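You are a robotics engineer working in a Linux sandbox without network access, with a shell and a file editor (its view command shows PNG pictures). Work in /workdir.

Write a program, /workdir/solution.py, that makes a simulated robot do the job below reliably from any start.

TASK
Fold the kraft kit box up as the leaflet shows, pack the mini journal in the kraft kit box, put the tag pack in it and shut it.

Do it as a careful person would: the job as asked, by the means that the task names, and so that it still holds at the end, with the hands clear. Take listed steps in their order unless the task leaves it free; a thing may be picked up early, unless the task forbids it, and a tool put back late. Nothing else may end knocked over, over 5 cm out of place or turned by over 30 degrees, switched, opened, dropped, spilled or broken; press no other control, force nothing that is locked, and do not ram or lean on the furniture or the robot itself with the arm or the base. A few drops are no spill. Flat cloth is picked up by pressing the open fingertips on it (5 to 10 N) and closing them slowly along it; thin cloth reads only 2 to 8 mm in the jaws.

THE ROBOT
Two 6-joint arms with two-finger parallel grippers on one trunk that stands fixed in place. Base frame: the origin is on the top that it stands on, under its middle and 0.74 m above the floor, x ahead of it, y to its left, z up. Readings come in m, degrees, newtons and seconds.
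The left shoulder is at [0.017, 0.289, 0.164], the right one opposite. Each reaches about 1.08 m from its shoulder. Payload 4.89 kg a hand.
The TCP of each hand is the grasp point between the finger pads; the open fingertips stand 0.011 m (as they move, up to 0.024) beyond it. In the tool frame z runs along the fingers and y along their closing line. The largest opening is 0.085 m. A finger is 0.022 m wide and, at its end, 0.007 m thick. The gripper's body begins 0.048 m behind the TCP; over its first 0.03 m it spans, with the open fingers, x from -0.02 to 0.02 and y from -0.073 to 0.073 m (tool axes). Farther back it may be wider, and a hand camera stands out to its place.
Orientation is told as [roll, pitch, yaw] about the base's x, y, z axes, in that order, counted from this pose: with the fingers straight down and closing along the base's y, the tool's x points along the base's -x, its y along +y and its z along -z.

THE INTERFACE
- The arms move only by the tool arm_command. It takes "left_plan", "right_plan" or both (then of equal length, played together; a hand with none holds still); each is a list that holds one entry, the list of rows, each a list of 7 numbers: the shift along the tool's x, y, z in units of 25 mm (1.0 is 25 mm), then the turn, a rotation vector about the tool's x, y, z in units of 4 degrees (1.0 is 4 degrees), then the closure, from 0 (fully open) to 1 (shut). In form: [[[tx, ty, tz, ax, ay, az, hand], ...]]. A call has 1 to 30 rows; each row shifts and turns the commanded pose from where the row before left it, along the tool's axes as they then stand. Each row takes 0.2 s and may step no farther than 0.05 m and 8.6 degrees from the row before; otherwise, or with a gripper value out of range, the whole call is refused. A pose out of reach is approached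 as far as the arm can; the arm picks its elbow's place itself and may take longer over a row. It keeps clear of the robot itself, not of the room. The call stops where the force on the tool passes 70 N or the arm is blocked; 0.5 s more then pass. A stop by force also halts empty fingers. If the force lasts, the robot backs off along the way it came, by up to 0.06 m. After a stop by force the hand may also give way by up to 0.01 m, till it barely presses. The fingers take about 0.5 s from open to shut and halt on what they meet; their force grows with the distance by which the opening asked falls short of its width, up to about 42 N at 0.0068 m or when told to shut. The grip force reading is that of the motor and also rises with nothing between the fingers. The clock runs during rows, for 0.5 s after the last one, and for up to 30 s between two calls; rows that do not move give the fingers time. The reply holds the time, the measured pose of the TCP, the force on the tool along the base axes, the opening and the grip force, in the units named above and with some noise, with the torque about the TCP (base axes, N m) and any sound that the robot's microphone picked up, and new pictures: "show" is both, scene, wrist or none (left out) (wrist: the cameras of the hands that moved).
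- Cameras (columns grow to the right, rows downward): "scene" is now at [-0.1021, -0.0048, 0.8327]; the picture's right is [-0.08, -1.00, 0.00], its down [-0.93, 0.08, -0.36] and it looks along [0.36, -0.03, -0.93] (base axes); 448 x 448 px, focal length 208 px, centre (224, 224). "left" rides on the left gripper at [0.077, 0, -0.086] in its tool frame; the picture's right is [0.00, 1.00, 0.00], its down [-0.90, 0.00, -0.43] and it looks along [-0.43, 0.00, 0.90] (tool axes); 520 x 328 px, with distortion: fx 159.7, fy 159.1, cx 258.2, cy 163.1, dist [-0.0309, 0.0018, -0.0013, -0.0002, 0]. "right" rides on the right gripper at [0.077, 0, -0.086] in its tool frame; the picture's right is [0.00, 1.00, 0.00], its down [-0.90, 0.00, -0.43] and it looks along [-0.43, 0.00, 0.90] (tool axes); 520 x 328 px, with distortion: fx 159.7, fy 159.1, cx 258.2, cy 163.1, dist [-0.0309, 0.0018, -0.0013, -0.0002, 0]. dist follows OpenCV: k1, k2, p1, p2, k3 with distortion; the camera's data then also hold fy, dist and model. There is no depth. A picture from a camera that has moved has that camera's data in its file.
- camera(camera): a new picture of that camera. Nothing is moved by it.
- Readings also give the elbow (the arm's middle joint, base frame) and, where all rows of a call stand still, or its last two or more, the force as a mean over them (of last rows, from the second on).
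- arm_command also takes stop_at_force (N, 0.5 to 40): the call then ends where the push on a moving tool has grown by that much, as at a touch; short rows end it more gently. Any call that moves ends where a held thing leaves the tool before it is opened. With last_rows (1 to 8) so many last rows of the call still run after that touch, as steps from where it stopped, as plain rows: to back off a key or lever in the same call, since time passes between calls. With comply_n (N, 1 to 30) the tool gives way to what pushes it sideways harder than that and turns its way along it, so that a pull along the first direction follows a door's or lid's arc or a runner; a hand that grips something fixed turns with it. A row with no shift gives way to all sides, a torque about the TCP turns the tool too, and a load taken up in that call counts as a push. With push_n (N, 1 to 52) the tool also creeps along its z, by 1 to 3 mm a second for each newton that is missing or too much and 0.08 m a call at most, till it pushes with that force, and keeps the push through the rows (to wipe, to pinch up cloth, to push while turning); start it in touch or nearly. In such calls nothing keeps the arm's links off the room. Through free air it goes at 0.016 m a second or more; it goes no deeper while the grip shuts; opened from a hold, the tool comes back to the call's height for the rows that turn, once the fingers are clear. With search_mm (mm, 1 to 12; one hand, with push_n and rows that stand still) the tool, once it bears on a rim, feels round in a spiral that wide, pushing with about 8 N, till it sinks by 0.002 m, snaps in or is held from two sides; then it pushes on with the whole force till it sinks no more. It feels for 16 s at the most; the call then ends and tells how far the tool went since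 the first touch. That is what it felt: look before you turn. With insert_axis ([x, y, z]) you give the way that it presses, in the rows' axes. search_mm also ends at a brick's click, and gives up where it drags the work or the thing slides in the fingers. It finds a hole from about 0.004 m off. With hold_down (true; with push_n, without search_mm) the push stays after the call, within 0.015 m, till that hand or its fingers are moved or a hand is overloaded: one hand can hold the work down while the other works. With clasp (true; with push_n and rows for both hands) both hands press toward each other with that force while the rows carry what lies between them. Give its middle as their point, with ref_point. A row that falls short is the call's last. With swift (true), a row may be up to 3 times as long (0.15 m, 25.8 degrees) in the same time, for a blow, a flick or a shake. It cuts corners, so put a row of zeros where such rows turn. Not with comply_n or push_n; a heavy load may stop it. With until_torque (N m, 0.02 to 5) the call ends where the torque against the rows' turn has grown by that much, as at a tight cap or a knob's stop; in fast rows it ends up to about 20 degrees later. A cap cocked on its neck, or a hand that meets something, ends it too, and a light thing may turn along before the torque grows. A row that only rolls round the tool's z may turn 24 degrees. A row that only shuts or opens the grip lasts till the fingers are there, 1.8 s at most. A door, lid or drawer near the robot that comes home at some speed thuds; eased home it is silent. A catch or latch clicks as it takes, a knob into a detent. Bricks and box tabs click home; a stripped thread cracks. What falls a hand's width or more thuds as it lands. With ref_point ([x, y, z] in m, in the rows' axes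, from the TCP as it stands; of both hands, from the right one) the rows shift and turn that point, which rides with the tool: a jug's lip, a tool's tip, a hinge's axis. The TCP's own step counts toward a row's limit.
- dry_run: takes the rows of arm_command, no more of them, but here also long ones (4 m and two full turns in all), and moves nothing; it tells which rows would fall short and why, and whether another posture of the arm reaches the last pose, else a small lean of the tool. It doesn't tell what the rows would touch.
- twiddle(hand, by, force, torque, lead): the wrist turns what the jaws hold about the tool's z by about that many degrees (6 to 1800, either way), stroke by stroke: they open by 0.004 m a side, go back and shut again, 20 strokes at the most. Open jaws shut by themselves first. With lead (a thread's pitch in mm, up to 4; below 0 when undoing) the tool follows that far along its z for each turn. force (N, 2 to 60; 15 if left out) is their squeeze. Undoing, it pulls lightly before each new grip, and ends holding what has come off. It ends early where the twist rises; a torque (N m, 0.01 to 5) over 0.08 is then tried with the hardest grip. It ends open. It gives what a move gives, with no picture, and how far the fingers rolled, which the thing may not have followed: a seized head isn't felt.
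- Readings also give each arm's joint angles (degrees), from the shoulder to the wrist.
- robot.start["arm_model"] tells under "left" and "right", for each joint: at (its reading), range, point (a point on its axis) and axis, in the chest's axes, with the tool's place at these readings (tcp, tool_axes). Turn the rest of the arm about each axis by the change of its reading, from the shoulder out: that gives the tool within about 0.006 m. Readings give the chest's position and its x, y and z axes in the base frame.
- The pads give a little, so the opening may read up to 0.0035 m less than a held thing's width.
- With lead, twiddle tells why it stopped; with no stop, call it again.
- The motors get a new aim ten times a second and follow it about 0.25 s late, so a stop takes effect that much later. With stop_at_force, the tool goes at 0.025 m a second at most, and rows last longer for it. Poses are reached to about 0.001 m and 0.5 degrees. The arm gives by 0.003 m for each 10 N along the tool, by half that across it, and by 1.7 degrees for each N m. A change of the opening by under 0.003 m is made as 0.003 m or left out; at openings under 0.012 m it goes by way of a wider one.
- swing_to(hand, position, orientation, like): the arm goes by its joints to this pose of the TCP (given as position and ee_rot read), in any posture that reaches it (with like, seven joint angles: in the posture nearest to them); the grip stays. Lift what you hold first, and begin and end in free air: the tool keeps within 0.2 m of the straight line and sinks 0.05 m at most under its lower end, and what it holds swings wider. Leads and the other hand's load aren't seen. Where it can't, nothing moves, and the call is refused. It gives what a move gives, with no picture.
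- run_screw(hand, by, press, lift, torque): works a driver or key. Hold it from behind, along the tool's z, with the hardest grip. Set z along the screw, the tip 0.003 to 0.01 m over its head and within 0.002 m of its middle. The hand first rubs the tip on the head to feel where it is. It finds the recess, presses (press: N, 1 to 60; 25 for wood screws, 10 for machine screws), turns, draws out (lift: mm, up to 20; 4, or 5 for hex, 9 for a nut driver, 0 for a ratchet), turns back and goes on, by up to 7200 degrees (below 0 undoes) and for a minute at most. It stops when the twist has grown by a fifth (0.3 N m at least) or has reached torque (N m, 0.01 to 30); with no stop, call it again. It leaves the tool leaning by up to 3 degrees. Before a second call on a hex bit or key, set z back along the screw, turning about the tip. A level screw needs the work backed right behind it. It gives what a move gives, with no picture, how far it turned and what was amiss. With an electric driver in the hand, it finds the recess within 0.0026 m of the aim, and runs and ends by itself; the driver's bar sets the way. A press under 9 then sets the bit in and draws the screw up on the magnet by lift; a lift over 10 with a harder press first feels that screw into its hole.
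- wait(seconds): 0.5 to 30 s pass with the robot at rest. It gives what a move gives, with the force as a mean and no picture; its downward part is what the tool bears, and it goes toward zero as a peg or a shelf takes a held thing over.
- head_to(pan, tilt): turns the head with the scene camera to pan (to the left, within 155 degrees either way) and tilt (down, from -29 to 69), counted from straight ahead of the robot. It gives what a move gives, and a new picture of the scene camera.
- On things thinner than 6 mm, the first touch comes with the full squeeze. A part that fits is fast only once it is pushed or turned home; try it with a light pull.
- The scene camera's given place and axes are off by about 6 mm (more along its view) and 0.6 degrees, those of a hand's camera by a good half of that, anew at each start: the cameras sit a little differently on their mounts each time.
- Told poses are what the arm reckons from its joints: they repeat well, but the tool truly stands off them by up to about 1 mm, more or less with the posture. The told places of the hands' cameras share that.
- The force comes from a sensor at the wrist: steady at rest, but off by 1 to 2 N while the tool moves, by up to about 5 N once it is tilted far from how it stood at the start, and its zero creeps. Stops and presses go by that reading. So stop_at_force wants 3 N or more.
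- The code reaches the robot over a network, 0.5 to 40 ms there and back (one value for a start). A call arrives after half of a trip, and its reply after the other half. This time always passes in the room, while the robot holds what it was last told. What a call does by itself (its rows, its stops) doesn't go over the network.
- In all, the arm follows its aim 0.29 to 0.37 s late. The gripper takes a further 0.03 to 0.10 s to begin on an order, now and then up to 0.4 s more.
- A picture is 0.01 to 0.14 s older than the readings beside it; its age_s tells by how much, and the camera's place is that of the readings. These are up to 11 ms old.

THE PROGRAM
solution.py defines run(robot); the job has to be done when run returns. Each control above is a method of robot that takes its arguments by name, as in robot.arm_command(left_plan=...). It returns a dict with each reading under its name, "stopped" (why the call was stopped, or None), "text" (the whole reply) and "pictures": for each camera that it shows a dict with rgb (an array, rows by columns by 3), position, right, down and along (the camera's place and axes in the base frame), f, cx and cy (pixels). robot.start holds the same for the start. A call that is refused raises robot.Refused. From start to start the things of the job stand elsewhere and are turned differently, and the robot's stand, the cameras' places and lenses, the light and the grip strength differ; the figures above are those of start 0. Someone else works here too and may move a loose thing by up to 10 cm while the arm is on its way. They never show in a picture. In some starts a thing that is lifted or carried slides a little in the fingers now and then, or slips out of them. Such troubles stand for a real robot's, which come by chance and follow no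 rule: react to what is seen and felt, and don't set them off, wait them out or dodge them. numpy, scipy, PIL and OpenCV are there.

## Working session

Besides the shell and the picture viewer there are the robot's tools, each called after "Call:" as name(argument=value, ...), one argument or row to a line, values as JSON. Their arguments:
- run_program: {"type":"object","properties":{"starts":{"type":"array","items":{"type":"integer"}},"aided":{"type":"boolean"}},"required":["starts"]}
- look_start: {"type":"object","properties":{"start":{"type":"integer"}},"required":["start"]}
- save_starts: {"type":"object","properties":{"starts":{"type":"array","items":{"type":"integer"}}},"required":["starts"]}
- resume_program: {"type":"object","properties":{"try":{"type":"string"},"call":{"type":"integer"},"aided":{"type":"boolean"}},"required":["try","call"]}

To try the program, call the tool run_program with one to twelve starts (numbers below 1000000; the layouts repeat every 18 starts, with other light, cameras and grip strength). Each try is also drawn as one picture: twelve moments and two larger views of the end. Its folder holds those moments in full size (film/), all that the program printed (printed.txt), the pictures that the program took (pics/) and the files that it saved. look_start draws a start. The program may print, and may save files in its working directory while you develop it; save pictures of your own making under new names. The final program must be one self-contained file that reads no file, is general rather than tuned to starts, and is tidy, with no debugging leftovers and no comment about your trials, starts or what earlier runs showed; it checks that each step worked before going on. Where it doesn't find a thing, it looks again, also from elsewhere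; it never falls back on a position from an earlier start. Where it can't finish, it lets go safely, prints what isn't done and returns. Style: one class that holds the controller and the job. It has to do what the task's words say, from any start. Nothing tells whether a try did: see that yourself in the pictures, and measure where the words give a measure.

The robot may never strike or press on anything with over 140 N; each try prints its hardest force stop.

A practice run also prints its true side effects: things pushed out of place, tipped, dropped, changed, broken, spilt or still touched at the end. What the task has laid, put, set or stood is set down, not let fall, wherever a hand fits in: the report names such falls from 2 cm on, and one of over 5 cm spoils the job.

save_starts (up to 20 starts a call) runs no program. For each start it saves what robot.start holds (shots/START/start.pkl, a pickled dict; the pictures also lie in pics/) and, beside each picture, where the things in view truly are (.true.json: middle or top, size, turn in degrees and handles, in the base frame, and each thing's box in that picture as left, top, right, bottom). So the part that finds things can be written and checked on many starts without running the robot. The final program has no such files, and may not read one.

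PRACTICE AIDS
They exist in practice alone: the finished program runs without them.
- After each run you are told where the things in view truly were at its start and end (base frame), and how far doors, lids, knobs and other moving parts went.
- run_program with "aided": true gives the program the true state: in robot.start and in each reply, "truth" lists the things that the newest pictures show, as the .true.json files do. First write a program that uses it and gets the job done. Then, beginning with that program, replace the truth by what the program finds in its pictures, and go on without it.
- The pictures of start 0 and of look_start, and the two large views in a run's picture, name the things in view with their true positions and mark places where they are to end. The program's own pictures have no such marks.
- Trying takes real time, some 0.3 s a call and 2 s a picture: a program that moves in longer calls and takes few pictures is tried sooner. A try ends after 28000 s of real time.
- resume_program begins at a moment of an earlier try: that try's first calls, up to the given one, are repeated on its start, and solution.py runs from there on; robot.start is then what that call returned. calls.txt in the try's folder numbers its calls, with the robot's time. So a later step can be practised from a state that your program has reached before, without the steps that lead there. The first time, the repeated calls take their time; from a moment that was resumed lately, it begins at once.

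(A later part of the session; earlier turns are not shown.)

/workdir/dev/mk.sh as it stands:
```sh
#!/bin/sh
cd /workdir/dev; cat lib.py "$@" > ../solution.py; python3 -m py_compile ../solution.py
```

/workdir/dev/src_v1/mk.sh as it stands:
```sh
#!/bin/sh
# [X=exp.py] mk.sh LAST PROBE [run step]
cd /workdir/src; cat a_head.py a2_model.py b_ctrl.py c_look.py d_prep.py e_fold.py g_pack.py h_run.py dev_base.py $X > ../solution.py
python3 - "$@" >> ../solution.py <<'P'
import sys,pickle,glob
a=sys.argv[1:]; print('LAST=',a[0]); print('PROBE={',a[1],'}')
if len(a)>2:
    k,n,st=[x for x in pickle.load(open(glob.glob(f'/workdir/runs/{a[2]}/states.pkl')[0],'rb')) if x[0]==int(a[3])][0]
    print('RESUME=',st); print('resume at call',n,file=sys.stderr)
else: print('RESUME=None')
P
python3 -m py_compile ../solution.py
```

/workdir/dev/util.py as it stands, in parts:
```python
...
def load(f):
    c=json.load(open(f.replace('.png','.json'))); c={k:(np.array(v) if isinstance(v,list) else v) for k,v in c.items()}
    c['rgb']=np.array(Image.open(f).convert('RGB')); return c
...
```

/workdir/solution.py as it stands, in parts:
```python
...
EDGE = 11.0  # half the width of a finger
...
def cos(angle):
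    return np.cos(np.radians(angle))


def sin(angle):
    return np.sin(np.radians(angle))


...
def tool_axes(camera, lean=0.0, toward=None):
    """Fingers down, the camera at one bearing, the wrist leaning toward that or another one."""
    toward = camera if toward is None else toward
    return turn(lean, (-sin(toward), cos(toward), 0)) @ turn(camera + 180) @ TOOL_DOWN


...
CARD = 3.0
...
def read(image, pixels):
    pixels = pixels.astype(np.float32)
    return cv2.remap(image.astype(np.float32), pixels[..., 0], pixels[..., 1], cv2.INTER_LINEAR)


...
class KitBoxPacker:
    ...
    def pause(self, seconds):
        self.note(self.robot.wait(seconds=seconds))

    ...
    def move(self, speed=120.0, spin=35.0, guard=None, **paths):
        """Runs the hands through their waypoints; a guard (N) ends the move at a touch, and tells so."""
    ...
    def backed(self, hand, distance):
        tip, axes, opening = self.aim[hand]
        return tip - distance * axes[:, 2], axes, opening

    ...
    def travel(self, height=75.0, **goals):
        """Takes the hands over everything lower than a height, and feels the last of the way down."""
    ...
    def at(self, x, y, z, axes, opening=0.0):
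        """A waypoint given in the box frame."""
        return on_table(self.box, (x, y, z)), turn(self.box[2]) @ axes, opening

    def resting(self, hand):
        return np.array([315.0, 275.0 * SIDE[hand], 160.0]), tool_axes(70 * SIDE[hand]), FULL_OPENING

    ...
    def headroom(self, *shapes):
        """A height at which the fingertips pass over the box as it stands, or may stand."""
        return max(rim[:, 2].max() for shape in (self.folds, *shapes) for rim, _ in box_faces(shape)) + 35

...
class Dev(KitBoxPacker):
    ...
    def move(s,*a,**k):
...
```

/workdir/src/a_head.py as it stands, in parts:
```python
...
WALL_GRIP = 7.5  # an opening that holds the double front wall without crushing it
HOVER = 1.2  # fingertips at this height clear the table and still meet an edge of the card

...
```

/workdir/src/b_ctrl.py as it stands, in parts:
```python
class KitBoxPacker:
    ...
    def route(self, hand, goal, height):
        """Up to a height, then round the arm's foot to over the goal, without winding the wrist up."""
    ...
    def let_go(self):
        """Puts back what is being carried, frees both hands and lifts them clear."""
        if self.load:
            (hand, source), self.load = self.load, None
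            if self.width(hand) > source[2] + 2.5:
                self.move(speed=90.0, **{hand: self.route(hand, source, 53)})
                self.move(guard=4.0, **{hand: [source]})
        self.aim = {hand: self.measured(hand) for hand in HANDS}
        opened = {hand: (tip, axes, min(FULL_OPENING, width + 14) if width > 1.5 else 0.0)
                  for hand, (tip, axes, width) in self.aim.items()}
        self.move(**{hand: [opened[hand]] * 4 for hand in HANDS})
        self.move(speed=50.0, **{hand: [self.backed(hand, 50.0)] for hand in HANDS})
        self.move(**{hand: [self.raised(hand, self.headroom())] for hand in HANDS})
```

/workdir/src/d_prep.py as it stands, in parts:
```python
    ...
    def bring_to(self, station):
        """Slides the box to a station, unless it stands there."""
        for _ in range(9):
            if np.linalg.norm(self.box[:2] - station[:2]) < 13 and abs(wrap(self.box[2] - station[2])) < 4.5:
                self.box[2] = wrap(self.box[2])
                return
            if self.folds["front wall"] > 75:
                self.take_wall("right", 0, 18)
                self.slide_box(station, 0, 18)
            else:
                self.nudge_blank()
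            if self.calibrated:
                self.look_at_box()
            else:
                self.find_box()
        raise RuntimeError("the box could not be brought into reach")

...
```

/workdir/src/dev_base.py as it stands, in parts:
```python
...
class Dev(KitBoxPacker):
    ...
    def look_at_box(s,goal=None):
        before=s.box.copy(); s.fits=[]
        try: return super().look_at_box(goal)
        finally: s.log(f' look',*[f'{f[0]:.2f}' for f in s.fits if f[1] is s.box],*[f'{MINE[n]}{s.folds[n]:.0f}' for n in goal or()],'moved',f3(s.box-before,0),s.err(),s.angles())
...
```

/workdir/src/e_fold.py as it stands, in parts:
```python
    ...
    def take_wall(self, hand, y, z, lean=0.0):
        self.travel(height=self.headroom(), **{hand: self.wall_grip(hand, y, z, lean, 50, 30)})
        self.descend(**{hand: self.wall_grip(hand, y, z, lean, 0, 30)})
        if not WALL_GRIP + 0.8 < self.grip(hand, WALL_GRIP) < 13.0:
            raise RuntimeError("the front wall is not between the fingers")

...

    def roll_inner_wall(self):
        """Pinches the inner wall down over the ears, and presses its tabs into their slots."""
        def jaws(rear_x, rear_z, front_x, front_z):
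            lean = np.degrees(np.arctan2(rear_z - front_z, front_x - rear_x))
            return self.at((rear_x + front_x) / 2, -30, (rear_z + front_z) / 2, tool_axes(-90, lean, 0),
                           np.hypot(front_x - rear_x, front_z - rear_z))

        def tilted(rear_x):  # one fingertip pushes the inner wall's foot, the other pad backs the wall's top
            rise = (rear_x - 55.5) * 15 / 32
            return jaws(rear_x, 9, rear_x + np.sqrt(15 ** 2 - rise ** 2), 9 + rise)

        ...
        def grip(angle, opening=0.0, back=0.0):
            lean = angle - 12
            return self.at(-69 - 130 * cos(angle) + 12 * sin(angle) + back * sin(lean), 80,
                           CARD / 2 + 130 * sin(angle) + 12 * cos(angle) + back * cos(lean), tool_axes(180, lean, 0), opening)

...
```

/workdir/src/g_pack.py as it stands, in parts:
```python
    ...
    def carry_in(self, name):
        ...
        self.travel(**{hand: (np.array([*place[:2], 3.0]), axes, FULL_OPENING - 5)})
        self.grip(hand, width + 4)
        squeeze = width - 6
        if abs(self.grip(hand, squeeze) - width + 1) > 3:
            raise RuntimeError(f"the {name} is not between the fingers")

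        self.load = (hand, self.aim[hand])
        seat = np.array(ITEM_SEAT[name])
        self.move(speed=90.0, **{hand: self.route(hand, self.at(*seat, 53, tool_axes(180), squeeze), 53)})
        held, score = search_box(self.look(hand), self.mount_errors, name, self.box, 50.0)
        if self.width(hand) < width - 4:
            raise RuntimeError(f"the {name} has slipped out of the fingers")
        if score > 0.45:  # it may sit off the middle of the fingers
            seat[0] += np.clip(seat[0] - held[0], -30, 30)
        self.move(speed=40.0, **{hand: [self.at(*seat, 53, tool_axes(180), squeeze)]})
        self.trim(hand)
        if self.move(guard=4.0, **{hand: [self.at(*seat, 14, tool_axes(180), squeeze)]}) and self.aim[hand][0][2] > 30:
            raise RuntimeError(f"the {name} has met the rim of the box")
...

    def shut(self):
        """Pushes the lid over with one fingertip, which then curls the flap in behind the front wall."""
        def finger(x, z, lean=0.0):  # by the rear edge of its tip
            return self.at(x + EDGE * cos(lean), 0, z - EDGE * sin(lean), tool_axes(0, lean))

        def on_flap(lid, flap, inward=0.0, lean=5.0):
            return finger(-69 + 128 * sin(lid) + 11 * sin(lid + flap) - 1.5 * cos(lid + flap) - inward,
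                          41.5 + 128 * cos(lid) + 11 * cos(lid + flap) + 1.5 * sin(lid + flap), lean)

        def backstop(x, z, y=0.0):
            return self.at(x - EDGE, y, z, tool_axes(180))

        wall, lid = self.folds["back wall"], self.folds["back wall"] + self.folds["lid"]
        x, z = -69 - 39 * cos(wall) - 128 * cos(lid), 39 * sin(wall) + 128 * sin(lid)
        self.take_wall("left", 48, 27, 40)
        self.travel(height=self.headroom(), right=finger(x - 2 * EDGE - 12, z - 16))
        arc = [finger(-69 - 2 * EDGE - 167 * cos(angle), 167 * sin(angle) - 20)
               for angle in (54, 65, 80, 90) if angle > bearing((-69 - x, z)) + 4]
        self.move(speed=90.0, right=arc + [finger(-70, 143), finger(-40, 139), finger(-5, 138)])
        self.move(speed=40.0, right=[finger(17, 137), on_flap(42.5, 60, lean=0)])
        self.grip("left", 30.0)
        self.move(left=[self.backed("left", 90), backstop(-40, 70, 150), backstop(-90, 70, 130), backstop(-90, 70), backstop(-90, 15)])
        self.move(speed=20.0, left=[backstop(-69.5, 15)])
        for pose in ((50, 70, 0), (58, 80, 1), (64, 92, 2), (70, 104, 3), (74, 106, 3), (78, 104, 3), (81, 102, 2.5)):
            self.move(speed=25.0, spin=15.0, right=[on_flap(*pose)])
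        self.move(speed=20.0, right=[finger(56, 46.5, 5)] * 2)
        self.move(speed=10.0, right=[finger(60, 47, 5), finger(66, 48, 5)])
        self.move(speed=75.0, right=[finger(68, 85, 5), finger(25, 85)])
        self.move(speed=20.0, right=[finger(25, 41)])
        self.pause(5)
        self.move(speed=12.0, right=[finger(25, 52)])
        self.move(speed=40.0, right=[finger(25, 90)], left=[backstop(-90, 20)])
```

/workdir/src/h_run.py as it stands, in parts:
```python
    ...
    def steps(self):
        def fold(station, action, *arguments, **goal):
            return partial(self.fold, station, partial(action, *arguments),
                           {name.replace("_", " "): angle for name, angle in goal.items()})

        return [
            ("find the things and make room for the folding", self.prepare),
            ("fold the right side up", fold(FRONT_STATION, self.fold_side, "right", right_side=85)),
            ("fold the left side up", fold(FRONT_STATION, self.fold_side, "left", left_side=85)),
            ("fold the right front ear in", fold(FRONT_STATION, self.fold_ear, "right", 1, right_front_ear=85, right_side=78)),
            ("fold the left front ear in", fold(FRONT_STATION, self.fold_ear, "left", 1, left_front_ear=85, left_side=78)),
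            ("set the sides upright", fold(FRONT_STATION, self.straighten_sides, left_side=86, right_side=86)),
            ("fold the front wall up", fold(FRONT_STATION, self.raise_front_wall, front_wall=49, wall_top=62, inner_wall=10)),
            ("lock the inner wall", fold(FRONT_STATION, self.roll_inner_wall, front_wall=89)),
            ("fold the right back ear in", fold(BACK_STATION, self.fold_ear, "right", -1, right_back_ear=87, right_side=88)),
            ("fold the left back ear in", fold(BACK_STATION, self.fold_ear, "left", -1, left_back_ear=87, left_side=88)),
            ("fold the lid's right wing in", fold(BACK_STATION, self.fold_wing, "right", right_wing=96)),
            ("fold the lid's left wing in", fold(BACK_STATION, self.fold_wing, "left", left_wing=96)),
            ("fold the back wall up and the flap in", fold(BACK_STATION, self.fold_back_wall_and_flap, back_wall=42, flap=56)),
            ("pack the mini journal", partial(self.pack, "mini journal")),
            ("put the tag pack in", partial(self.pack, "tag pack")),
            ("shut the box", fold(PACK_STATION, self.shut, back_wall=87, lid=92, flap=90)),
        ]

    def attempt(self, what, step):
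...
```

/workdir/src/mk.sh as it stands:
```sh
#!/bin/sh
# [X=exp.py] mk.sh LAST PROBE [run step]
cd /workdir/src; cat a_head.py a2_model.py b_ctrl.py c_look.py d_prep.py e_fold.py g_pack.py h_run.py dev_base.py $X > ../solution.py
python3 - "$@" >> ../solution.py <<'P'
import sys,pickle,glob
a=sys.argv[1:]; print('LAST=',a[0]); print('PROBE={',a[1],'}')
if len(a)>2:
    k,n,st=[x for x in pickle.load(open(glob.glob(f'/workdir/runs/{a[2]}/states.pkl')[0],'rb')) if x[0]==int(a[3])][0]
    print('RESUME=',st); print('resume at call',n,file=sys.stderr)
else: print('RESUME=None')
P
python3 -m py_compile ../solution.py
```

```bash
cd /workdir/src; cp g_pack.py ../dev/g_pack_v2.py; python3 - <<'E'
import re
s=open('e_fold.py').read()
old=s[s.index('        def jaws(rear_x, rear_z, front_x, front_z):'):s.index('        def tilted(rear_x)')]
s=s.replace(old,'        jaws = partial(self.jaws, -30)\n\n')
s=s.replace('''    def roll_inner_wall(self):''','''    def jaws(self, y, rear_x, rear_z, front_x, front_z):
        """A waypoint of the right hand, by the inner edges of its fingertips, which stand one behind the other."""
        lean = np.degrees(np.arctan2(rear_z - front_z, front_x - rear_x))
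        return self.at((rear_x + front_x) / 2, y, (rear_z + front_z) / 2, tool_axes(-90, lean, 0),
                       np.hypot(front_x - rear_x, front_z - rear_z))

    def roll_inner_wall(self):''')
open('e_fold.py','w').write(s)
s=open('g_pack.py').read()
s=s[:s.index('    def shut(self):')]+'''    def shut(self):
        """One finger pushes the lid over and keeps it down, while the other curls the flap in behind the front wall."""
        jaws = partial(self.jaws, 0)

        def astride(lid, flap, inward):  # the lid's angle is counted from upright
            x, z = -69 + 128 * sin(lid), 41.5 + 128 * cos(lid)
            return jaws(x - 18 * sin(lid) - 1.5 * cos(lid), z - 18 * cos(lid) + 1.5 * sin(lid),
                        x + 13 * sin(lid + flap) - 1.5 * cos(lid + flap) - inward,
                        z + 13 * cos(lid + flap) + 1.5 * sin(lid + flap))

        def backstop(x, z, y=0.0):
            return self.at(x - EDGE, y, z, tool_axes(180))

        wall, lid = self.folds["back wall"], self.folds["back wall"] + self.folds["lid"]
        start = (-87 - 39 * cos(wall) - 128 * cos(lid), 39 * sin(wall) + 128 * sin(lid) - 20)
        arc = [(x, z) for x, z in ((-165, 118), (-125, 137), (-80, 138), (-35, 128)) if x > start[0] + 15]
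        self.take_wall("left", 48, 27, 40)
        self.travel(height=self.headroom(), right=jaws(*start, start[0] + 84, start[1]))
        self.move(speed=80.0, right=[jaws(x, z, x + 84, z) for x, z in arc] + [jaws(0, 112, 70, 112)])
        self.grip("left", 30.0)
        self.move(left=[self.backed("left", 90), backstop(-40, 70, 150), backstop(-100, 70, 130), backstop(-100, 70), backstop(-100, 15)])
        self.move(speed=40.0, right=[jaws(26, 98, 86, 102)])
        self.move(speed=20.0, left=[backstop(-69.5, 15)])
        for pose in ((62, 58, 0), (65, 76, 1), (68, 92, 2), (72, 105, 3), (77, 104, 3), (81, 102, 2.5)):
            self.move(speed=25.0, spin=15.0, right=[astride(*pose)])
        self.move(speed=20.0, spin=15.0, right=[jaws(39, 56, 66, 49), jaws(39, 50, 90, 48), jaws(39, 42, 90, 36)])
        self.move(speed=10.0, right=[jaws(39, 41, 80, 36), jaws(39, 41, 71, 36)])
        self.pause(5)
        self.move(speed=12.0, right=[jaws(39, 41, 79, 36), jaws(39, 52, 79, 47)])
        self.move(speed=40.0, right=[jaws(39, 90, 79, 90)], left=[backstop(-90, 20)])

'''
open('g_pack.py','w').write(s)
s=open('d_prep.py').read()
s=s.replace('''                self.take_wall("right", 0, 18)''','''                self.travel(height=self.headroom(), left=self.resting("left"))
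                self.take_wall("right", 0, 18)''')
open('d_prep.py','w').write(s)
E
sh mk.sh 15 "'shut':'BLWPFT'" 057_start6 15; echo "ONCE=True" >> ../solution.py
```

```text
resume at call 290
```

Call:
resume_program(
  try="057_start6",
  call=290,
  aided=true,
)

```text
start 6: the program ran to its end; ended at 679 s after 52 calls; force stops 0; side effects: none; picture: runs/059_start6/film.png
truly, at the start (base frame, m): kraft kit box middle [0.154, 0.056, 0.002], turned 87.0 degrees; mini journal middle [0.196, -0.229, 0.009], turned -4.0 degrees; kraft kit box inside top [0.153, 0.056, 0.003], turned 87.0 degrees; tag pack middle [0.223, 0.228, 0.008], turned 120.0 degrees
truly, at the end (base frame, m): kraft kit box inside top [0.286, -0.055, 0.003], turned 58.0 degrees; kraft kit box left lid wing middle [0.241, -0.122, 0.035], turned to 94.9 degrees (shut 90.0, open 0.0); kraft kit box right lid wing middle [0.327, 0.014, 0.035], turned to 95.7 degrees (shut 90.0, open 0.0); kraft kit box left side middle [0.241, -0.129, 0.021], turned to 89.2 degrees (shut 90.0, open 0.0); kraft kit box right side middle [0.334, 0.018, 0.021], turned to 89.2 degrees (shut 90.0, open 0.0); kraft kit box lid middle [0.281, -0.051, 0.049], turned to 86.6 degrees (shut 90.0, open 0.0); kraft kit box lid flap middle [0.336, -0.086, 0.042], turned to 89.4 degrees (shut 90.0, open 0.0); kraft kit box wall top middle [0.343, -0.091, 0.041], turned to 89.0 degrees (shut 90.0, open 0.0); kraft kit box inner wall middle [0.34, -0.089, 0.022], turned to 90.0 degrees (shut 90.0, open 0.0); kraft kit box back wall middle [0.228, -0.018, 0.021], turned to 86.0 degrees (shut 90.0, open 0.0); kraft kit box front wall middle [0.346, -0.093, 0.021], turned to 89.2 degrees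 (shut 90.0, open 0.0)
truly, parts that move: kraft kit box right side turns from 90 (shut) to 0 (open) degrees: 89.2 at the start, 89.2 to 89.2 on the way, 89.2 at the end; kraft kit box left side turns from 90 (shut) to 0 (open) degrees: 89.2 at the start, 89.2 to 89.2 on the way, 89.2 at the end; kraft kit box right lid wing turns from 90 (shut) to 0 (open) degrees: 90.2 at the start, 90.1 to 95.7 on the way, 95.7 at the end; kraft kit box left lid wing turns from 90 (shut) to 0 (open) degrees: 95 at the start, 94.9 to 95 on the way, 94.9 at the end; kraft kit box right back ear turns from 90 (shut) to 0 (open) degrees: 87.6 at the start, 87.5 to 90.1 on the way, 90.1 at the end; kraft kit box left back ear turns from 90 (shut) to 0 (open) degrees: 86.3 at the start, 86.2 to 90.1 on the way, 89.1 at the end; kraft kit box wall top turns from 90 (shut) to 0 (open) degrees: 90.3 at the start, 89 to 90.4 on the way, 89 at the end; kraft kit box inner wall turns from 90 (shut) to 0 (open) degrees: 88.6 at the start, 88.6 to 90.3 on the way, 90 at the end
```

```bash
cd /workdir; cat runs/059_start6/log.txt | cut -c1-250; grep -E "^shut" runs/059_start6/moves.txt | cut -c1-220
```

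```text
619s [15] call 0 shut the box
679s  look 0.73 B87 L86 P90 moved [2 -1 -0] err[-1.2 -0.3 -0.3] S+89 S-89 E-90 F89 T89 I90 e+90 e-89 B86 L87 W+96 W-95 P89
679s DONE S+89 S-89 E-90 F89 T89 I90 e+90 e-89 B86 L87 W+96 W-95 P89
shut.travel 630s |R [-170.3 -1.0 92.1] e[-1.0 -1.0 0.5]
shut 634s |R [33.0 -0.4 112.3] e[-2.0 -0.4 0.3] F[-2 1 1] w70.5 -> F90 T90 B91 L42 W+92 W-95 P56 err[-0.5 -0.5 -0.3]
shut.grip 635s |L [65.1 48.6 27.9] F[1 -1 -2] w29.6
shut 642s |L [-110.7 -1.0 15.8] e[0.3 -1.0 0.8] -> F89 T89 B91 L41 W+96 W-95 P56 err[-4.1 -0.4 -3.6]
shut 644s |R [54.5 0.2 100.5] e[-1.5 0.2 0.5] w60.3 -> F89 T89 B91 L52 W+96 W-95 P56 err[-18.5 -0.0 -1.5]
shut 646s |L [-80.6 -0.9 15.5] -> F89 T89 B91 L52 W+96 W-95 P56 err[-18.5 -0.0 -1.5]
shut 647s |R [39.0 0.9 103.5] e[-2.7 0.9 8.1] F[0 -3 13] w52.8 -> F89 T89 B78 L60 W+96 W-95 P72 err[-20.2 -1.1 -2.0]
shut 650s |R [40.6 -0.1 89.7] e[-2.1 -0.1 1.8] F[-0 -2 7] w26.4 -> F89 T89 B87 L60 W+96 W-95 P132 err[-18.5 -0.0 -1.1]
shut 652s |R [41.6 -0.1 81.8] e[-1.4 -0.1 0.9] F[1 1 2] w23.2 -> F89 T89 B86 L67 W+96 W-95 P134 err[-15.8 -0.6 -0.3]
shut 654s |R [41.9 0.1 72.7] e[-1.6 0.1 0.2] w19.7 -> F89 T89 B87 L71 W+96 W-95 P139 err[-11.3 -0.2 -0.3]
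shut 655s |R [45.2 -0.2 62.9] F[1 2 1] w19.7 -> F89 T89 B89 L75 W+96 W-95 P139 err[-10.5 0.3 -0.3]
shut 656s |R [46.0 0.1 54.8] e[-1.6 0.1 0.4] F[1 -0 2] w20.0 -> F89 T89 B88 L80 W+96 W-95 P138 err[-9.9 -0.5 -0.3]
shut 660s |R [62.8 -0.1 39.1] e[-1.7 -0.1 0.1] w50.8 -> F89 T89 B88 L91 W+96 W-95 P89 err[-9.9 -0.5 -0.3]
shut 663s |R [54.6 -0.2 37.7] F[2 1 0] w32.8 -> F89 T89 B90 L91 W+96 W-95 P89 err[-0.5 -0.5 -0.3]
shut 670s |R [57.5 -0.0 49.1] e[-1.5 -0.0 -0.4] w40.9 -> F89 T89 B88 L90 W+96 W-95 P89 err[-1.3 -1.0 -0.3]
shut 672s |L [-101.0 -0.8 20.3] |R [57.8 -0.2 89.9] e[-1.2 -0.2 -0.1] w40.9 -> F89 T89 B86 L87 W+96 W-95 P89 err[-3.6 -1.2 -0.3]
```

```bash
cd /workdir/src; python3 - <<'E'
s=open('g_pack.py').read()
s=s[:s.index('    def shut(self):')]+'''    def shut(self):
        """One finger pushes the lid over and keeps it down, while the other curls the flap in behind the front wall."""
        jaws = partial(self.jaws, 0)

        def astride(wall, lid, flap=None, inward=0.0, gap=0.0):  # the lid's angle is counted from upright
            x, z = -69 - 39 * cos(wall) + 128 * sin(lid), CARD / 2 + 39 * sin(wall) + 128 * cos(lid)
            slope = max(lid, 0.0)
            rear_x, rear_z = x - 18 * sin(slope) - 1.5 * cos(slope) - gap, z - 18 * cos(slope) + 1.5 * sin(slope)
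            if flap is None:
                return jaws(rear_x, rear_z, rear_x + 80, rear_z)
            return jaws(rear_x, rear_z, x + 13 * sin(lid + flap) - 1.5 * cos(lid + flap) - inward,
                        z + 13 * cos(lid + flap) + 1.5 * sin(lid + flap))

        def backstop(x, z, y=0.0):
            return self.at(x - EDGE, y, z, tool_axes(180))

        wall, lid = self.folds["back wall"], self.folds["back wall"] + self.folds["lid"] - 90
        swing = np.linspace((wall, lid), (min(90.0, wall + 0.55 * (42 - lid)), max(lid, 42.0)), 7)
        self.take_wall("left", 48, 27, 40)
        self.travel(height=self.headroom(), right=astride(wall, lid, gap=15))
        self.move(speed=80.0, right=[astride(*angles) for angles in swing])
        self.grip("left", 30.0)
        self.move(left=[self.backed("left", 90), backstop(-40, 70, 150), backstop(-105, 70, 130), backstop(-105, 70), backstop(-105, 15)])
        self.move(speed=25.0, left=[backstop(-69.5, 15)])
        self.move(speed=40.0, right=[astride(90, angle) for angle in (52, 61, 70)])
        for pose in ((70, 58, 0), (70, 80, 1), (72, 102, 3), (77, 103, 3), (81, 101, 2.5)):
            self.move(speed=25.0, spin=15.0, right=[astride(90, *pose)])
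        self.move(speed=20.0, spin=15.0, right=[jaws(39, 56, 66, 49), jaws(39, 50, 90, 48), jaws(39, 42, 90, 36)])
        self.move(speed=10.0, right=[jaws(39, 41, 80, 36), jaws(39, 41, 71, 36)])
        self.pause(5)
        self.move(speed=12.0, right=[jaws(39, 41, 79, 36), jaws(39, 52, 79, 47)])
        self.move(speed=40.0, right=[jaws(39, 90, 79, 90)], left=[backstop(-90, 20)])

'''
open('g_pack.py','w').write(s)
E
sh mk.sh 15 "'shut':'BLWPFT'" 057_start6 15; echo "ONCE=True" >> ../solution.py; python3 - <<'E'
import pickle
for k,n,st in pickle.load(open('/workdir/runs/058_start6/states.pkl','rb')): print(k,n)
E
```

```text
15 0
99 61resume at call 290
```

Call:
resume_program(
  try="057_start6",
  call=290,
  aided=true,
)

```text
start 6: the program ran to its end; ended at 678 s after 49 calls; force stops 0; side effects: none; picture: runs/060_start6/film.png
truly, at the start (base frame, m): kraft kit box middle [0.154, 0.056, 0.002], turned 87.0 degrees; mini journal middle [0.196, -0.229, 0.009], turned -4.0 degrees; kraft kit box inside top [0.153, 0.056, 0.003], turned 87.0 degrees; tag pack middle [0.223, 0.228, 0.008], turned 120.0 degrees
truly, at the end (base frame, m): kraft kit box inside top [0.286, -0.055, 0.003], turned 58.0 degrees; kraft kit box right lid wing middle [0.327, 0.016, 0.025], turned to 90.6 degrees (shut 90.0, open 0.0); kraft kit box left lid wing middle [0.24, -0.122, 0.025], turned to 94.3 degrees (shut 90.0, open 0.0); kraft kit box right side middle [0.334, 0.018, 0.021], turned to 89.2 degrees (shut 90.0, open 0.0); kraft kit box left side middle [0.241, -0.13, 0.021], turned to 89.2 degrees (shut 90.0, open 0.0); kraft kit box lid middle [0.281, -0.052, 0.04], turned to 93.8 degrees (shut 90.0, open 0.0); kraft kit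 box wall top middle [0.343, -0.091, 0.041], turned to 88.9 degrees (shut 90.0, open 0.0); kraft kit box inner wall middle [0.34, -0.089, 0.022], turned to 90.1 degrees (shut 90.0, open 0.0); kraft kit box back wall middle [0.228, -0.019, 0.021], turned to 86.8 degrees (shut 90.0, open 0.0); kraft kit box front wall middle [0.346, -0.093, 0.021], turned to 89.2 degrees (shut 90.0, open 0.0)
truly, parts that move: kraft kit box right side turns from 90 (shut) to 0 (open) degrees: 89.2 at the start, 89.2 to 89.2 on the way, 89.2 at the end; kraft kit box left side turns from 90 (shut) to 0 (open) degrees: 89.2 at the start, 89.2 to 89.2 on the way, 89.2 at the end; kraft kit box right lid wing turns from 90 (shut) to 0 (open) degrees: 90.2 at the start, 90.1 to 90.6 on the way, 90.6 at the end; kraft kit box left lid wing turns from 90 (shut) to 0 (open) degrees: 95 at the start, 94.3 to 95 on the way, 94.3 at the end; kraft kit box right back ear turns from 90 (shut) to 0 (open) degrees: 87.6 at the start, 87.5 to 90.1 on the way, 90.1 at the end; kraft kit box left back ear turns from 90 (shut) to 0 (open) degrees: 86.3 at the start, 86.2 to 90.1 on the way, 89.2 at the end; kraft kit box wall top turns from 90 (shut) to 0 (open) degrees: 90.3 at the start, 88.9 to 90.4 on the way, 88.9 at the end; kraft kit box inner wall turns from 90 (shut) to 0 (open) degrees: 88.6 at the start, 88.6 to 90.3 on the way, 90.1 at the end
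```

```bash
cd /workdir; cat runs/060_start6/log.txt | cut -c1-250; grep -E "^shut" runs/060_start6/moves.txt | cut -c1-220
```

```text
619s [15] call 0 shut the box
678s  look 0.74 B87 L92 P90 moved [3 -1 0] err[-0.1 0.3 -0.1] S+89 S-89 F89 T89 I90 e+90 e-89 B87 L94 W+91 W-94 P85
678s DONE S+89 S-89 F89 T89 I90 e+90 e-89 B87 L94 W+91 W-94 P85
shut.travel 630s |R [-171.2 -0.6 95.2] e[-1.5 -0.6 0.1] w80.3
shut 634s |R [42.0 -0.7 123.6] e[-1.5 -0.7 0.4] F[-2 1 0] w80.3 -> F90 T90 B91 L40 W+90 W-95 P56 err[0.3 0.1 -0.3]
shut.grip 636s |L [65.4 48.6 26.7] F[1 -1 -1] w29.6
shut 643s |L [-116.0 -0.7 13.8] e[-0.0 -0.7 -1.2] -> F89 T89 B91 L38 W+91 W-95 P56 err[-4.6 0.5 -2.3]
shut 645s |L [-80.6 -0.1 13.7] e[-0.1 -0.1 -1.3] -> F89 T89 B91 L38 W+91 W-95 P56 err[-4.6 0.5 -2.3]
shut 648s |R [72.5 -0.4 80.0] e[-1.3 -0.4 0.5] w80.3 -> F89 T89 B91 L67 W+91 W-95 P56 err[-4.6 0.5 -2.3]
shut 650s |R [47.6 -0.3 79.0] w29.3 -> F89 T89 B89 L70 W+91 W-95 P62 err[-4.1 -0.4 -0.3]
shut 652s |R [46.2 0.0 77.8] F[2 0 1] w26.7 -> F89 T89 B89 L71 W+91 W-95 P70 err[-1.3 -1.0 -0.3]
shut 653s |lF[-6 0 -0] |R [44.6 0.2 73.0] e[0.7 0.2 1.4] F[6 -0 2] w20.3 -> F89 T89 B88 L73 W+91 W-95 P95 err[-0.5 -0.5 -0.3]
shut 655s |lF[-6 -0 -0] |R [46.7 0.2 63.0] e[0.7 0.2 1.5] F[6 2 1] w20.0 -> F89 T89 B88 L78 W+91 W-95 P98 err[-0.5 -0.5 -0.3]
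shut 656s |lF[-5 -0 -1] |R [48.3 0.2 54.2] F[6 1 1] w20.0 -> F89 T89 B88 L82 W+91 W-95 P97 err[-0.5 -0.5 -0.3]
shut 660s |R [63.8 0.3 39.6] w50.8 -> F89 T89 B87 L92 W+91 W-94 P86 err[-7.2 -1.1 -0.3]
shut 662s |R [55.1 -0.1 38.6] F[4 0 0] w33.1 -> F90 T89 B87 L94 W+91 W-94 P86 err[-2.2 -1.5 -0.3]
shut 669s |R [57.9 0.0 49.7] w40.9 -> F89 T89 B87 L94 W+91 W-94 P85 err[-2.7 -0.7 -0.3]
shut 671s |L [-100.8 -0.8 19.0] e[0.2 -0.8 -1.0] |R [58.3 -0.2 89.9] w40.9 -> F89 T89 B87 L94 W+91 W-94 P85 err[-2.7 -0.7 -0.3]
```

```bash
cd /workdir/src; sed -i 's/((70, 58, 0), (70, 80, 1), (72, 102, 3), (77, 103, 3), (81, 101, 2.5))/((70, 58, 0), (70, 80, 2), (72, 103, 4), (77, 103, 4), (81, 101, 3))/' g_pack.py
sh mk.sh 15 "'shut':'BLWPFT'" 058_start6 99; echo "ONCE=True
RESUME=pickle.dumps((15,pickle.loads(RESUME)[1]))" >> ../solution.py; wc -l ../runs/058_start6/calls.txt
```

```text
351 ../runs/058_start6/calls.txtresume at call 61
```

Call:
resume_program(
  try="058_start6",
  call=351,
  aided=true,
)

```text
start 6: the program ran to its end; ended at 758 s after 61 calls; force stops 0; side effects: none; picture: runs/061_start6/film.png
truly, at the start (base frame, m): kraft kit box middle [0.154, 0.056, 0.002], turned 87.0 degrees; mini journal middle [0.196, -0.229, 0.009], turned -4.0 degrees; kraft kit box inside top [0.153, 0.056, 0.003], turned 87.0 degrees; tag pack middle [0.223, 0.228, 0.008], turned 120.0 degrees
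truly, at the end (base frame, m): kraft kit box inside top [0.285, -0.054, 0.003], turned 58.0 degrees; kraft kit box right lid wing middle [0.327, 0.017, 0.026], turned to 90.6 degrees (shut 90.0, open 0.0); kraft kit box left lid wing middle [0.24, -0.121, 0.026], turned to 93.5 degrees (shut 90.0, open 0.0); kraft kit box right side middle [0.333, 0.018, 0.021], turned to 89.1 degrees (shut 90.0, open 0.0); kraft kit box left side middle [0.241, -0.128, 0.021], turned to 89.1 degrees (shut 90.0, open 0.0); kraft kit box lid middle [0.281, -0.051, 0.04], turned to 93.4 degrees (shut 90.0, open 0.0); kraft kit box wall top middle [0.343, -0.09, 0.041], turned to 87.9 degrees (shut 90.0, open 0.0); kraft kit box inner wall middle [0.34, -0.088, 0.022], turned to 91.1 degrees (shut 90.0, open 0.0); kraft kit box back wall middle [0.228, -0.017, 0.021], turned to 86.7 degrees (shut 90.0, open 0.0); kraft kit box front wall middle [0.346, -0.092, 0.021], turned to 89.2 degrees (shut 90.0, open 0.0)
truly, parts that move: kraft kit box right side turns from 90 (shut) to 0 (open) degrees: 89.2 at the start, 89.1 to 89.2 on the way, 89.1 at the end; kraft kit box left side turns from 90 (shut) to 0 (open) degrees: 89.2 at the start, 89.1 to 89.2 on the way, 89.1 at the end; kraft kit box right lid wing turns from 90 (shut) to 0 (open) degrees: 90.2 at the start, 90.1 to 90.7 on the way, 90.6 at the end; kraft kit box left lid wing turns from 90 (shut) to 0 (open) degrees: 95 at the start, 93.5 to 95 on the way, 93.5 at the end; kraft kit box right back ear turns from 90 (shut) to 0 (open) degrees: 87.6 at the start, 87.5 to 90.1 on the way, 88 at the end; kraft kit box left back ear turns from 90 (shut) to 0 (open) degrees: 86.3 at the start, 86.2 to 90.1 on the way, 89.2 at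 the end; kraft kit box wall top turns from 90 (shut) to 0 (open) degrees: 90.3 at the start, 87.9 to 90.4 on the way, 87.9 at the end; kraft kit box inner wall turns from 90 (shut) to 0 (open) degrees: 88.6 at the start, 88.6 to 92 on the way, 91.1 at the end
```

```bash
cd /workdir; cat runs/061_start6/log.txt | cut -c1-250; grep -E "^shut" runs/061_start6/moves.txt | cut -c1-220
```

```text
680s [15] call 0 shut the box
700s  look 0.75 moved [-1 1 -0] err[-2.0 -0.5 -0.3] S+89 S-89 F89 T89 I90 e+88 e-86 B50 L44 W+91 W-95 P62
758s  look 0.74 B87 L92 P90 moved [3 -0 0] err[-0.6 0.2 -0.3] E-90 B87 L93 P86
758s DONE S+89 S-89 E-90 F89 T88 I91 e+88 e-89 B87 L93 W+91 W-94 P86
shut.travel 711s |R [-52.9 -0.4 143.6] w80.3
shut 713s |R [34.6 0.6 122.1] w80.3 -> F89 T89 B73 L60 W+91 W-95 P62 err[0.7 -1.1 -0.3]
shut.grip 714s |L [65.2 48.3 27.7] F[1 -1 -1] w29.9
shut 721s |L [-116.2 -0.8 15.4] -> F89 T88 B73 L60 W+91 W-95 P62 err[0.7 -1.1 -0.3]
shut 724s |L [-80.7 -0.6 15.3] -> F89 T88 B71 L56 W+91 W-95 P62 err[-13.7 -0.7 -0.3]
shut 726s |R [74.3 0.4 79.4] w80.3 -> F89 T88 B84 L73 W+91 W-94 P62 err[-13.7 -0.7 -0.3]
shut 728s |R [48.8 -0.2 78.2] w28.7 -> F89 T88 B84 L75 W+91 W-94 P63 err[-7.8 -0.6 -0.3]
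shut 730s |R [46.4 0.3 76.7] F[2 1 1] w23.2 -> F89 T88 B84 L76 W+91 W-94 P77 err[-4.2 -0.7 -0.3]
shut 734s |lF[-6 -1 -0] |R [44.5 0.4 72.1] e[1.2 0.4 0.5] F[6 1 2] w18.3 -> F89 T88 B85 L77 W+91 W-94 P104 err[-2.9 -1.0 -0.3]
shut 735s |lF[-5 -1 -0] |R [46.5 0.5 61.8] F[5 0 1] w18.3 -> F89 T88 B86 L81 W+91 W-94 P108 err[-2.9 -1.0 -0.3]
shut 736s |R [48.1 0.5 53.4] F[5 2 1] w18.3 -> F89 T88 B86 L85 W+91 W-94 P106 err[-2.9 -1.0 -0.3]
shut 740s |R [63.8 0.3 39.2] w51.6 -> F89 T88 B87 L93 W+91 W-94 P86 err[-6.5 -0.9 0.0]
shut 742s |R [55.8 -0.0 38.0] F[3 1 0] w32.8 -> F89 T88 B88 L92 W+91 W-94 P87 err[-2.0 -0.5 -0.3]
shut 750s |R [58.6 0.4 48.8] w40.0 -> F89 T88 B88 L93 W+91 W-94 P87 err[-2.9 -1.0 -0.3]
shut 752s |L [-100.3 -0.2 19.4] |R [58.0 0.2 89.7] w40.0 -> F89 T88 B87 L93 W+91 W-94 P86 err[-2.9 -1.0 -0.3]
```

```bash
cd /workdir/src; python3 - <<'E'
s=open('g_pack.py').read()
s=s.replace('''    def shut(self):
        """One finger pushes the lid over and keeps it down, while the other curls the flap in behind the front wall."""
        jaws = partial(self.jaws, 0)

''','''    def backstop(self, x, z, y=0.0):
        """Shut fingers behind the box, by the face that they turn to it."""
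        return self.at(x - EDGE, y, z, tool_axes(180))

    def lid_angle(self):
        """From upright; the shut lid has 90 degrees."""
        return self.folds["back wall"] + self.folds["lid"] - 90

    def shut(self):
        """One finger pushes the lid over and keeps it down, while the other curls the flap in behind the front wall."""
''')
s=s[:s.index("        def astride(")]+'''        def astride(wall, lid, flap=None, inward=0.0, gap=0.0):
            x, z = -69 - 39 * cos(wall) + 128 * sin(lid), CARD / 2 + 39 * sin(wall) + 128 * cos(lid)
            slope = max(lid, 0.0)
            rear_x, rear_z = x - 18 * sin(slope) - 1.5 * cos(slope) - gap, z - 18 * cos(slope) + 1.5 * sin(slope)
            if flap is None:
                return self.jaws(0, rear_x, rear_z, rear_x + 80, rear_z)
            return self.jaws(0, rear_x, rear_z, x + 13 * sin(lid + flap) - 1.5 * cos(lid + flap) - inward,
                             z + 13 * cos(lid + flap) + 1.5 * sin(lid + flap))

        wall, lid = self.folds["back wall"], self.lid_angle()
        swing = np.linspace((wall, lid), (min(90.0, wall + 0.55 * (42 - lid)), 42.0), 7)
        self.take_wall("left", 48, 27, 40)
        self.travel(height=self.headroom(), right=astride(wall, lid, gap=15))
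        self.move(speed=80.0, right=[astride(*angles) for angles in swing])
        self.grip("left", 30.0)
        self.move(left=[self.backed("left", 90)] + [
            self.backstop(*spot) for spot in ((-40, 70, 150), (-105, 70, 130), (-105, 70), (-105, 15))])
        self.move(speed=25.0, left=[self.backstop(-69.5, 15)])
        self.move(speed=40.0, right=[astride(90, angle) for angle in (52, 61, 70)])
        for pose in ((70, 58, 0), (70, 80, 2), (72, 103, 4), (77, 103, 4), (81, 101, 3)):
            self.move(speed=25.0, spin=15.0, right=[astride(90, *pose)])
        self.move(speed=20.0, spin=15.0, right=[self.jaws(0, 39, 56, 66, 49)])
        self.press_lid()

    def press_lid(self):
        """Presses the lid down, and squares the box against the backstop."""
        jaws = partial(self.jaws, 0)
        self.move(speed=20.0, spin=15.0, right=[jaws(39, 50, 90, 48), jaws(39, 42, 90, 36)])
        self.move(speed=10.0, right=[jaws(39, 41, 80, 36), jaws(39, 41, 71, 36)])
        self.pause(5)
        self.move(speed=12.0, right=[jaws(39, 41, 79, 36), jaws(39, 52, 79, 47)])
        self.move(speed=40.0, right=[jaws(39, 90, 79, 90)], left=[self.backstop(-90, 20)])

    def check_lid(self):
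        """Presses the lid home again if it has risen."""
        self.look_at_box({"lid": 92.0})
        if self.lid_angle() < 85:
            self.travel(height=self.headroom(), left=self.backstop(-90, 15), right=self.jaws(0, 39, 75, 90, 75))
            self.move(speed=25.0, left=[self.backstop(-69.5, 15)])
            self.press_lid()
            self.look_at_box({"lid": 92.0})
        if self.lid_angle() < 85:
            raise RuntimeError("the lid stays ajar")

'''
s=s.replace("self.route(hand, self.at(*seat, 53, tool_axes(180), squeeze), 53)","self.route(hand, self.at(*seat, CARRY, tool_axes(180), squeeze), CARRY)")
s=s.replace("self.box, 50.0)","self.box, CARRY - 3)").replace("self.at(*seat, 53, tool_axes(180), squeeze)","self.at(*seat, CARRY, tool_axes(180), squeeze)")
open('g_pack.py','w').write(s)
s=open('b_ctrl.py').read(); s=s.replace("self.route(hand, source, 53)","self.route(hand, source, CARRY)"); open('b_ctrl.py','w').write(s)
s=open('a_head.py').read(); s=s.replace("HOVER = 1.2","CARRY = 51.5  # fingertips at this height take a thing just over the walls\nHOVER = 1.2"); open('a_head.py','w').write(s)
s=open('h_run.py').read(); s=s.replace('''lid=92, flap=90)),
''','''lid=92, flap=90)),
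            ("make sure that the lid stays down", self.check_lid),
'''); open('h_run.py','w').write(s)
E
grep -n "53" g_pack.py b_ctrl.py; sh mk.sh 16 ""
```

```text
(no output)
```

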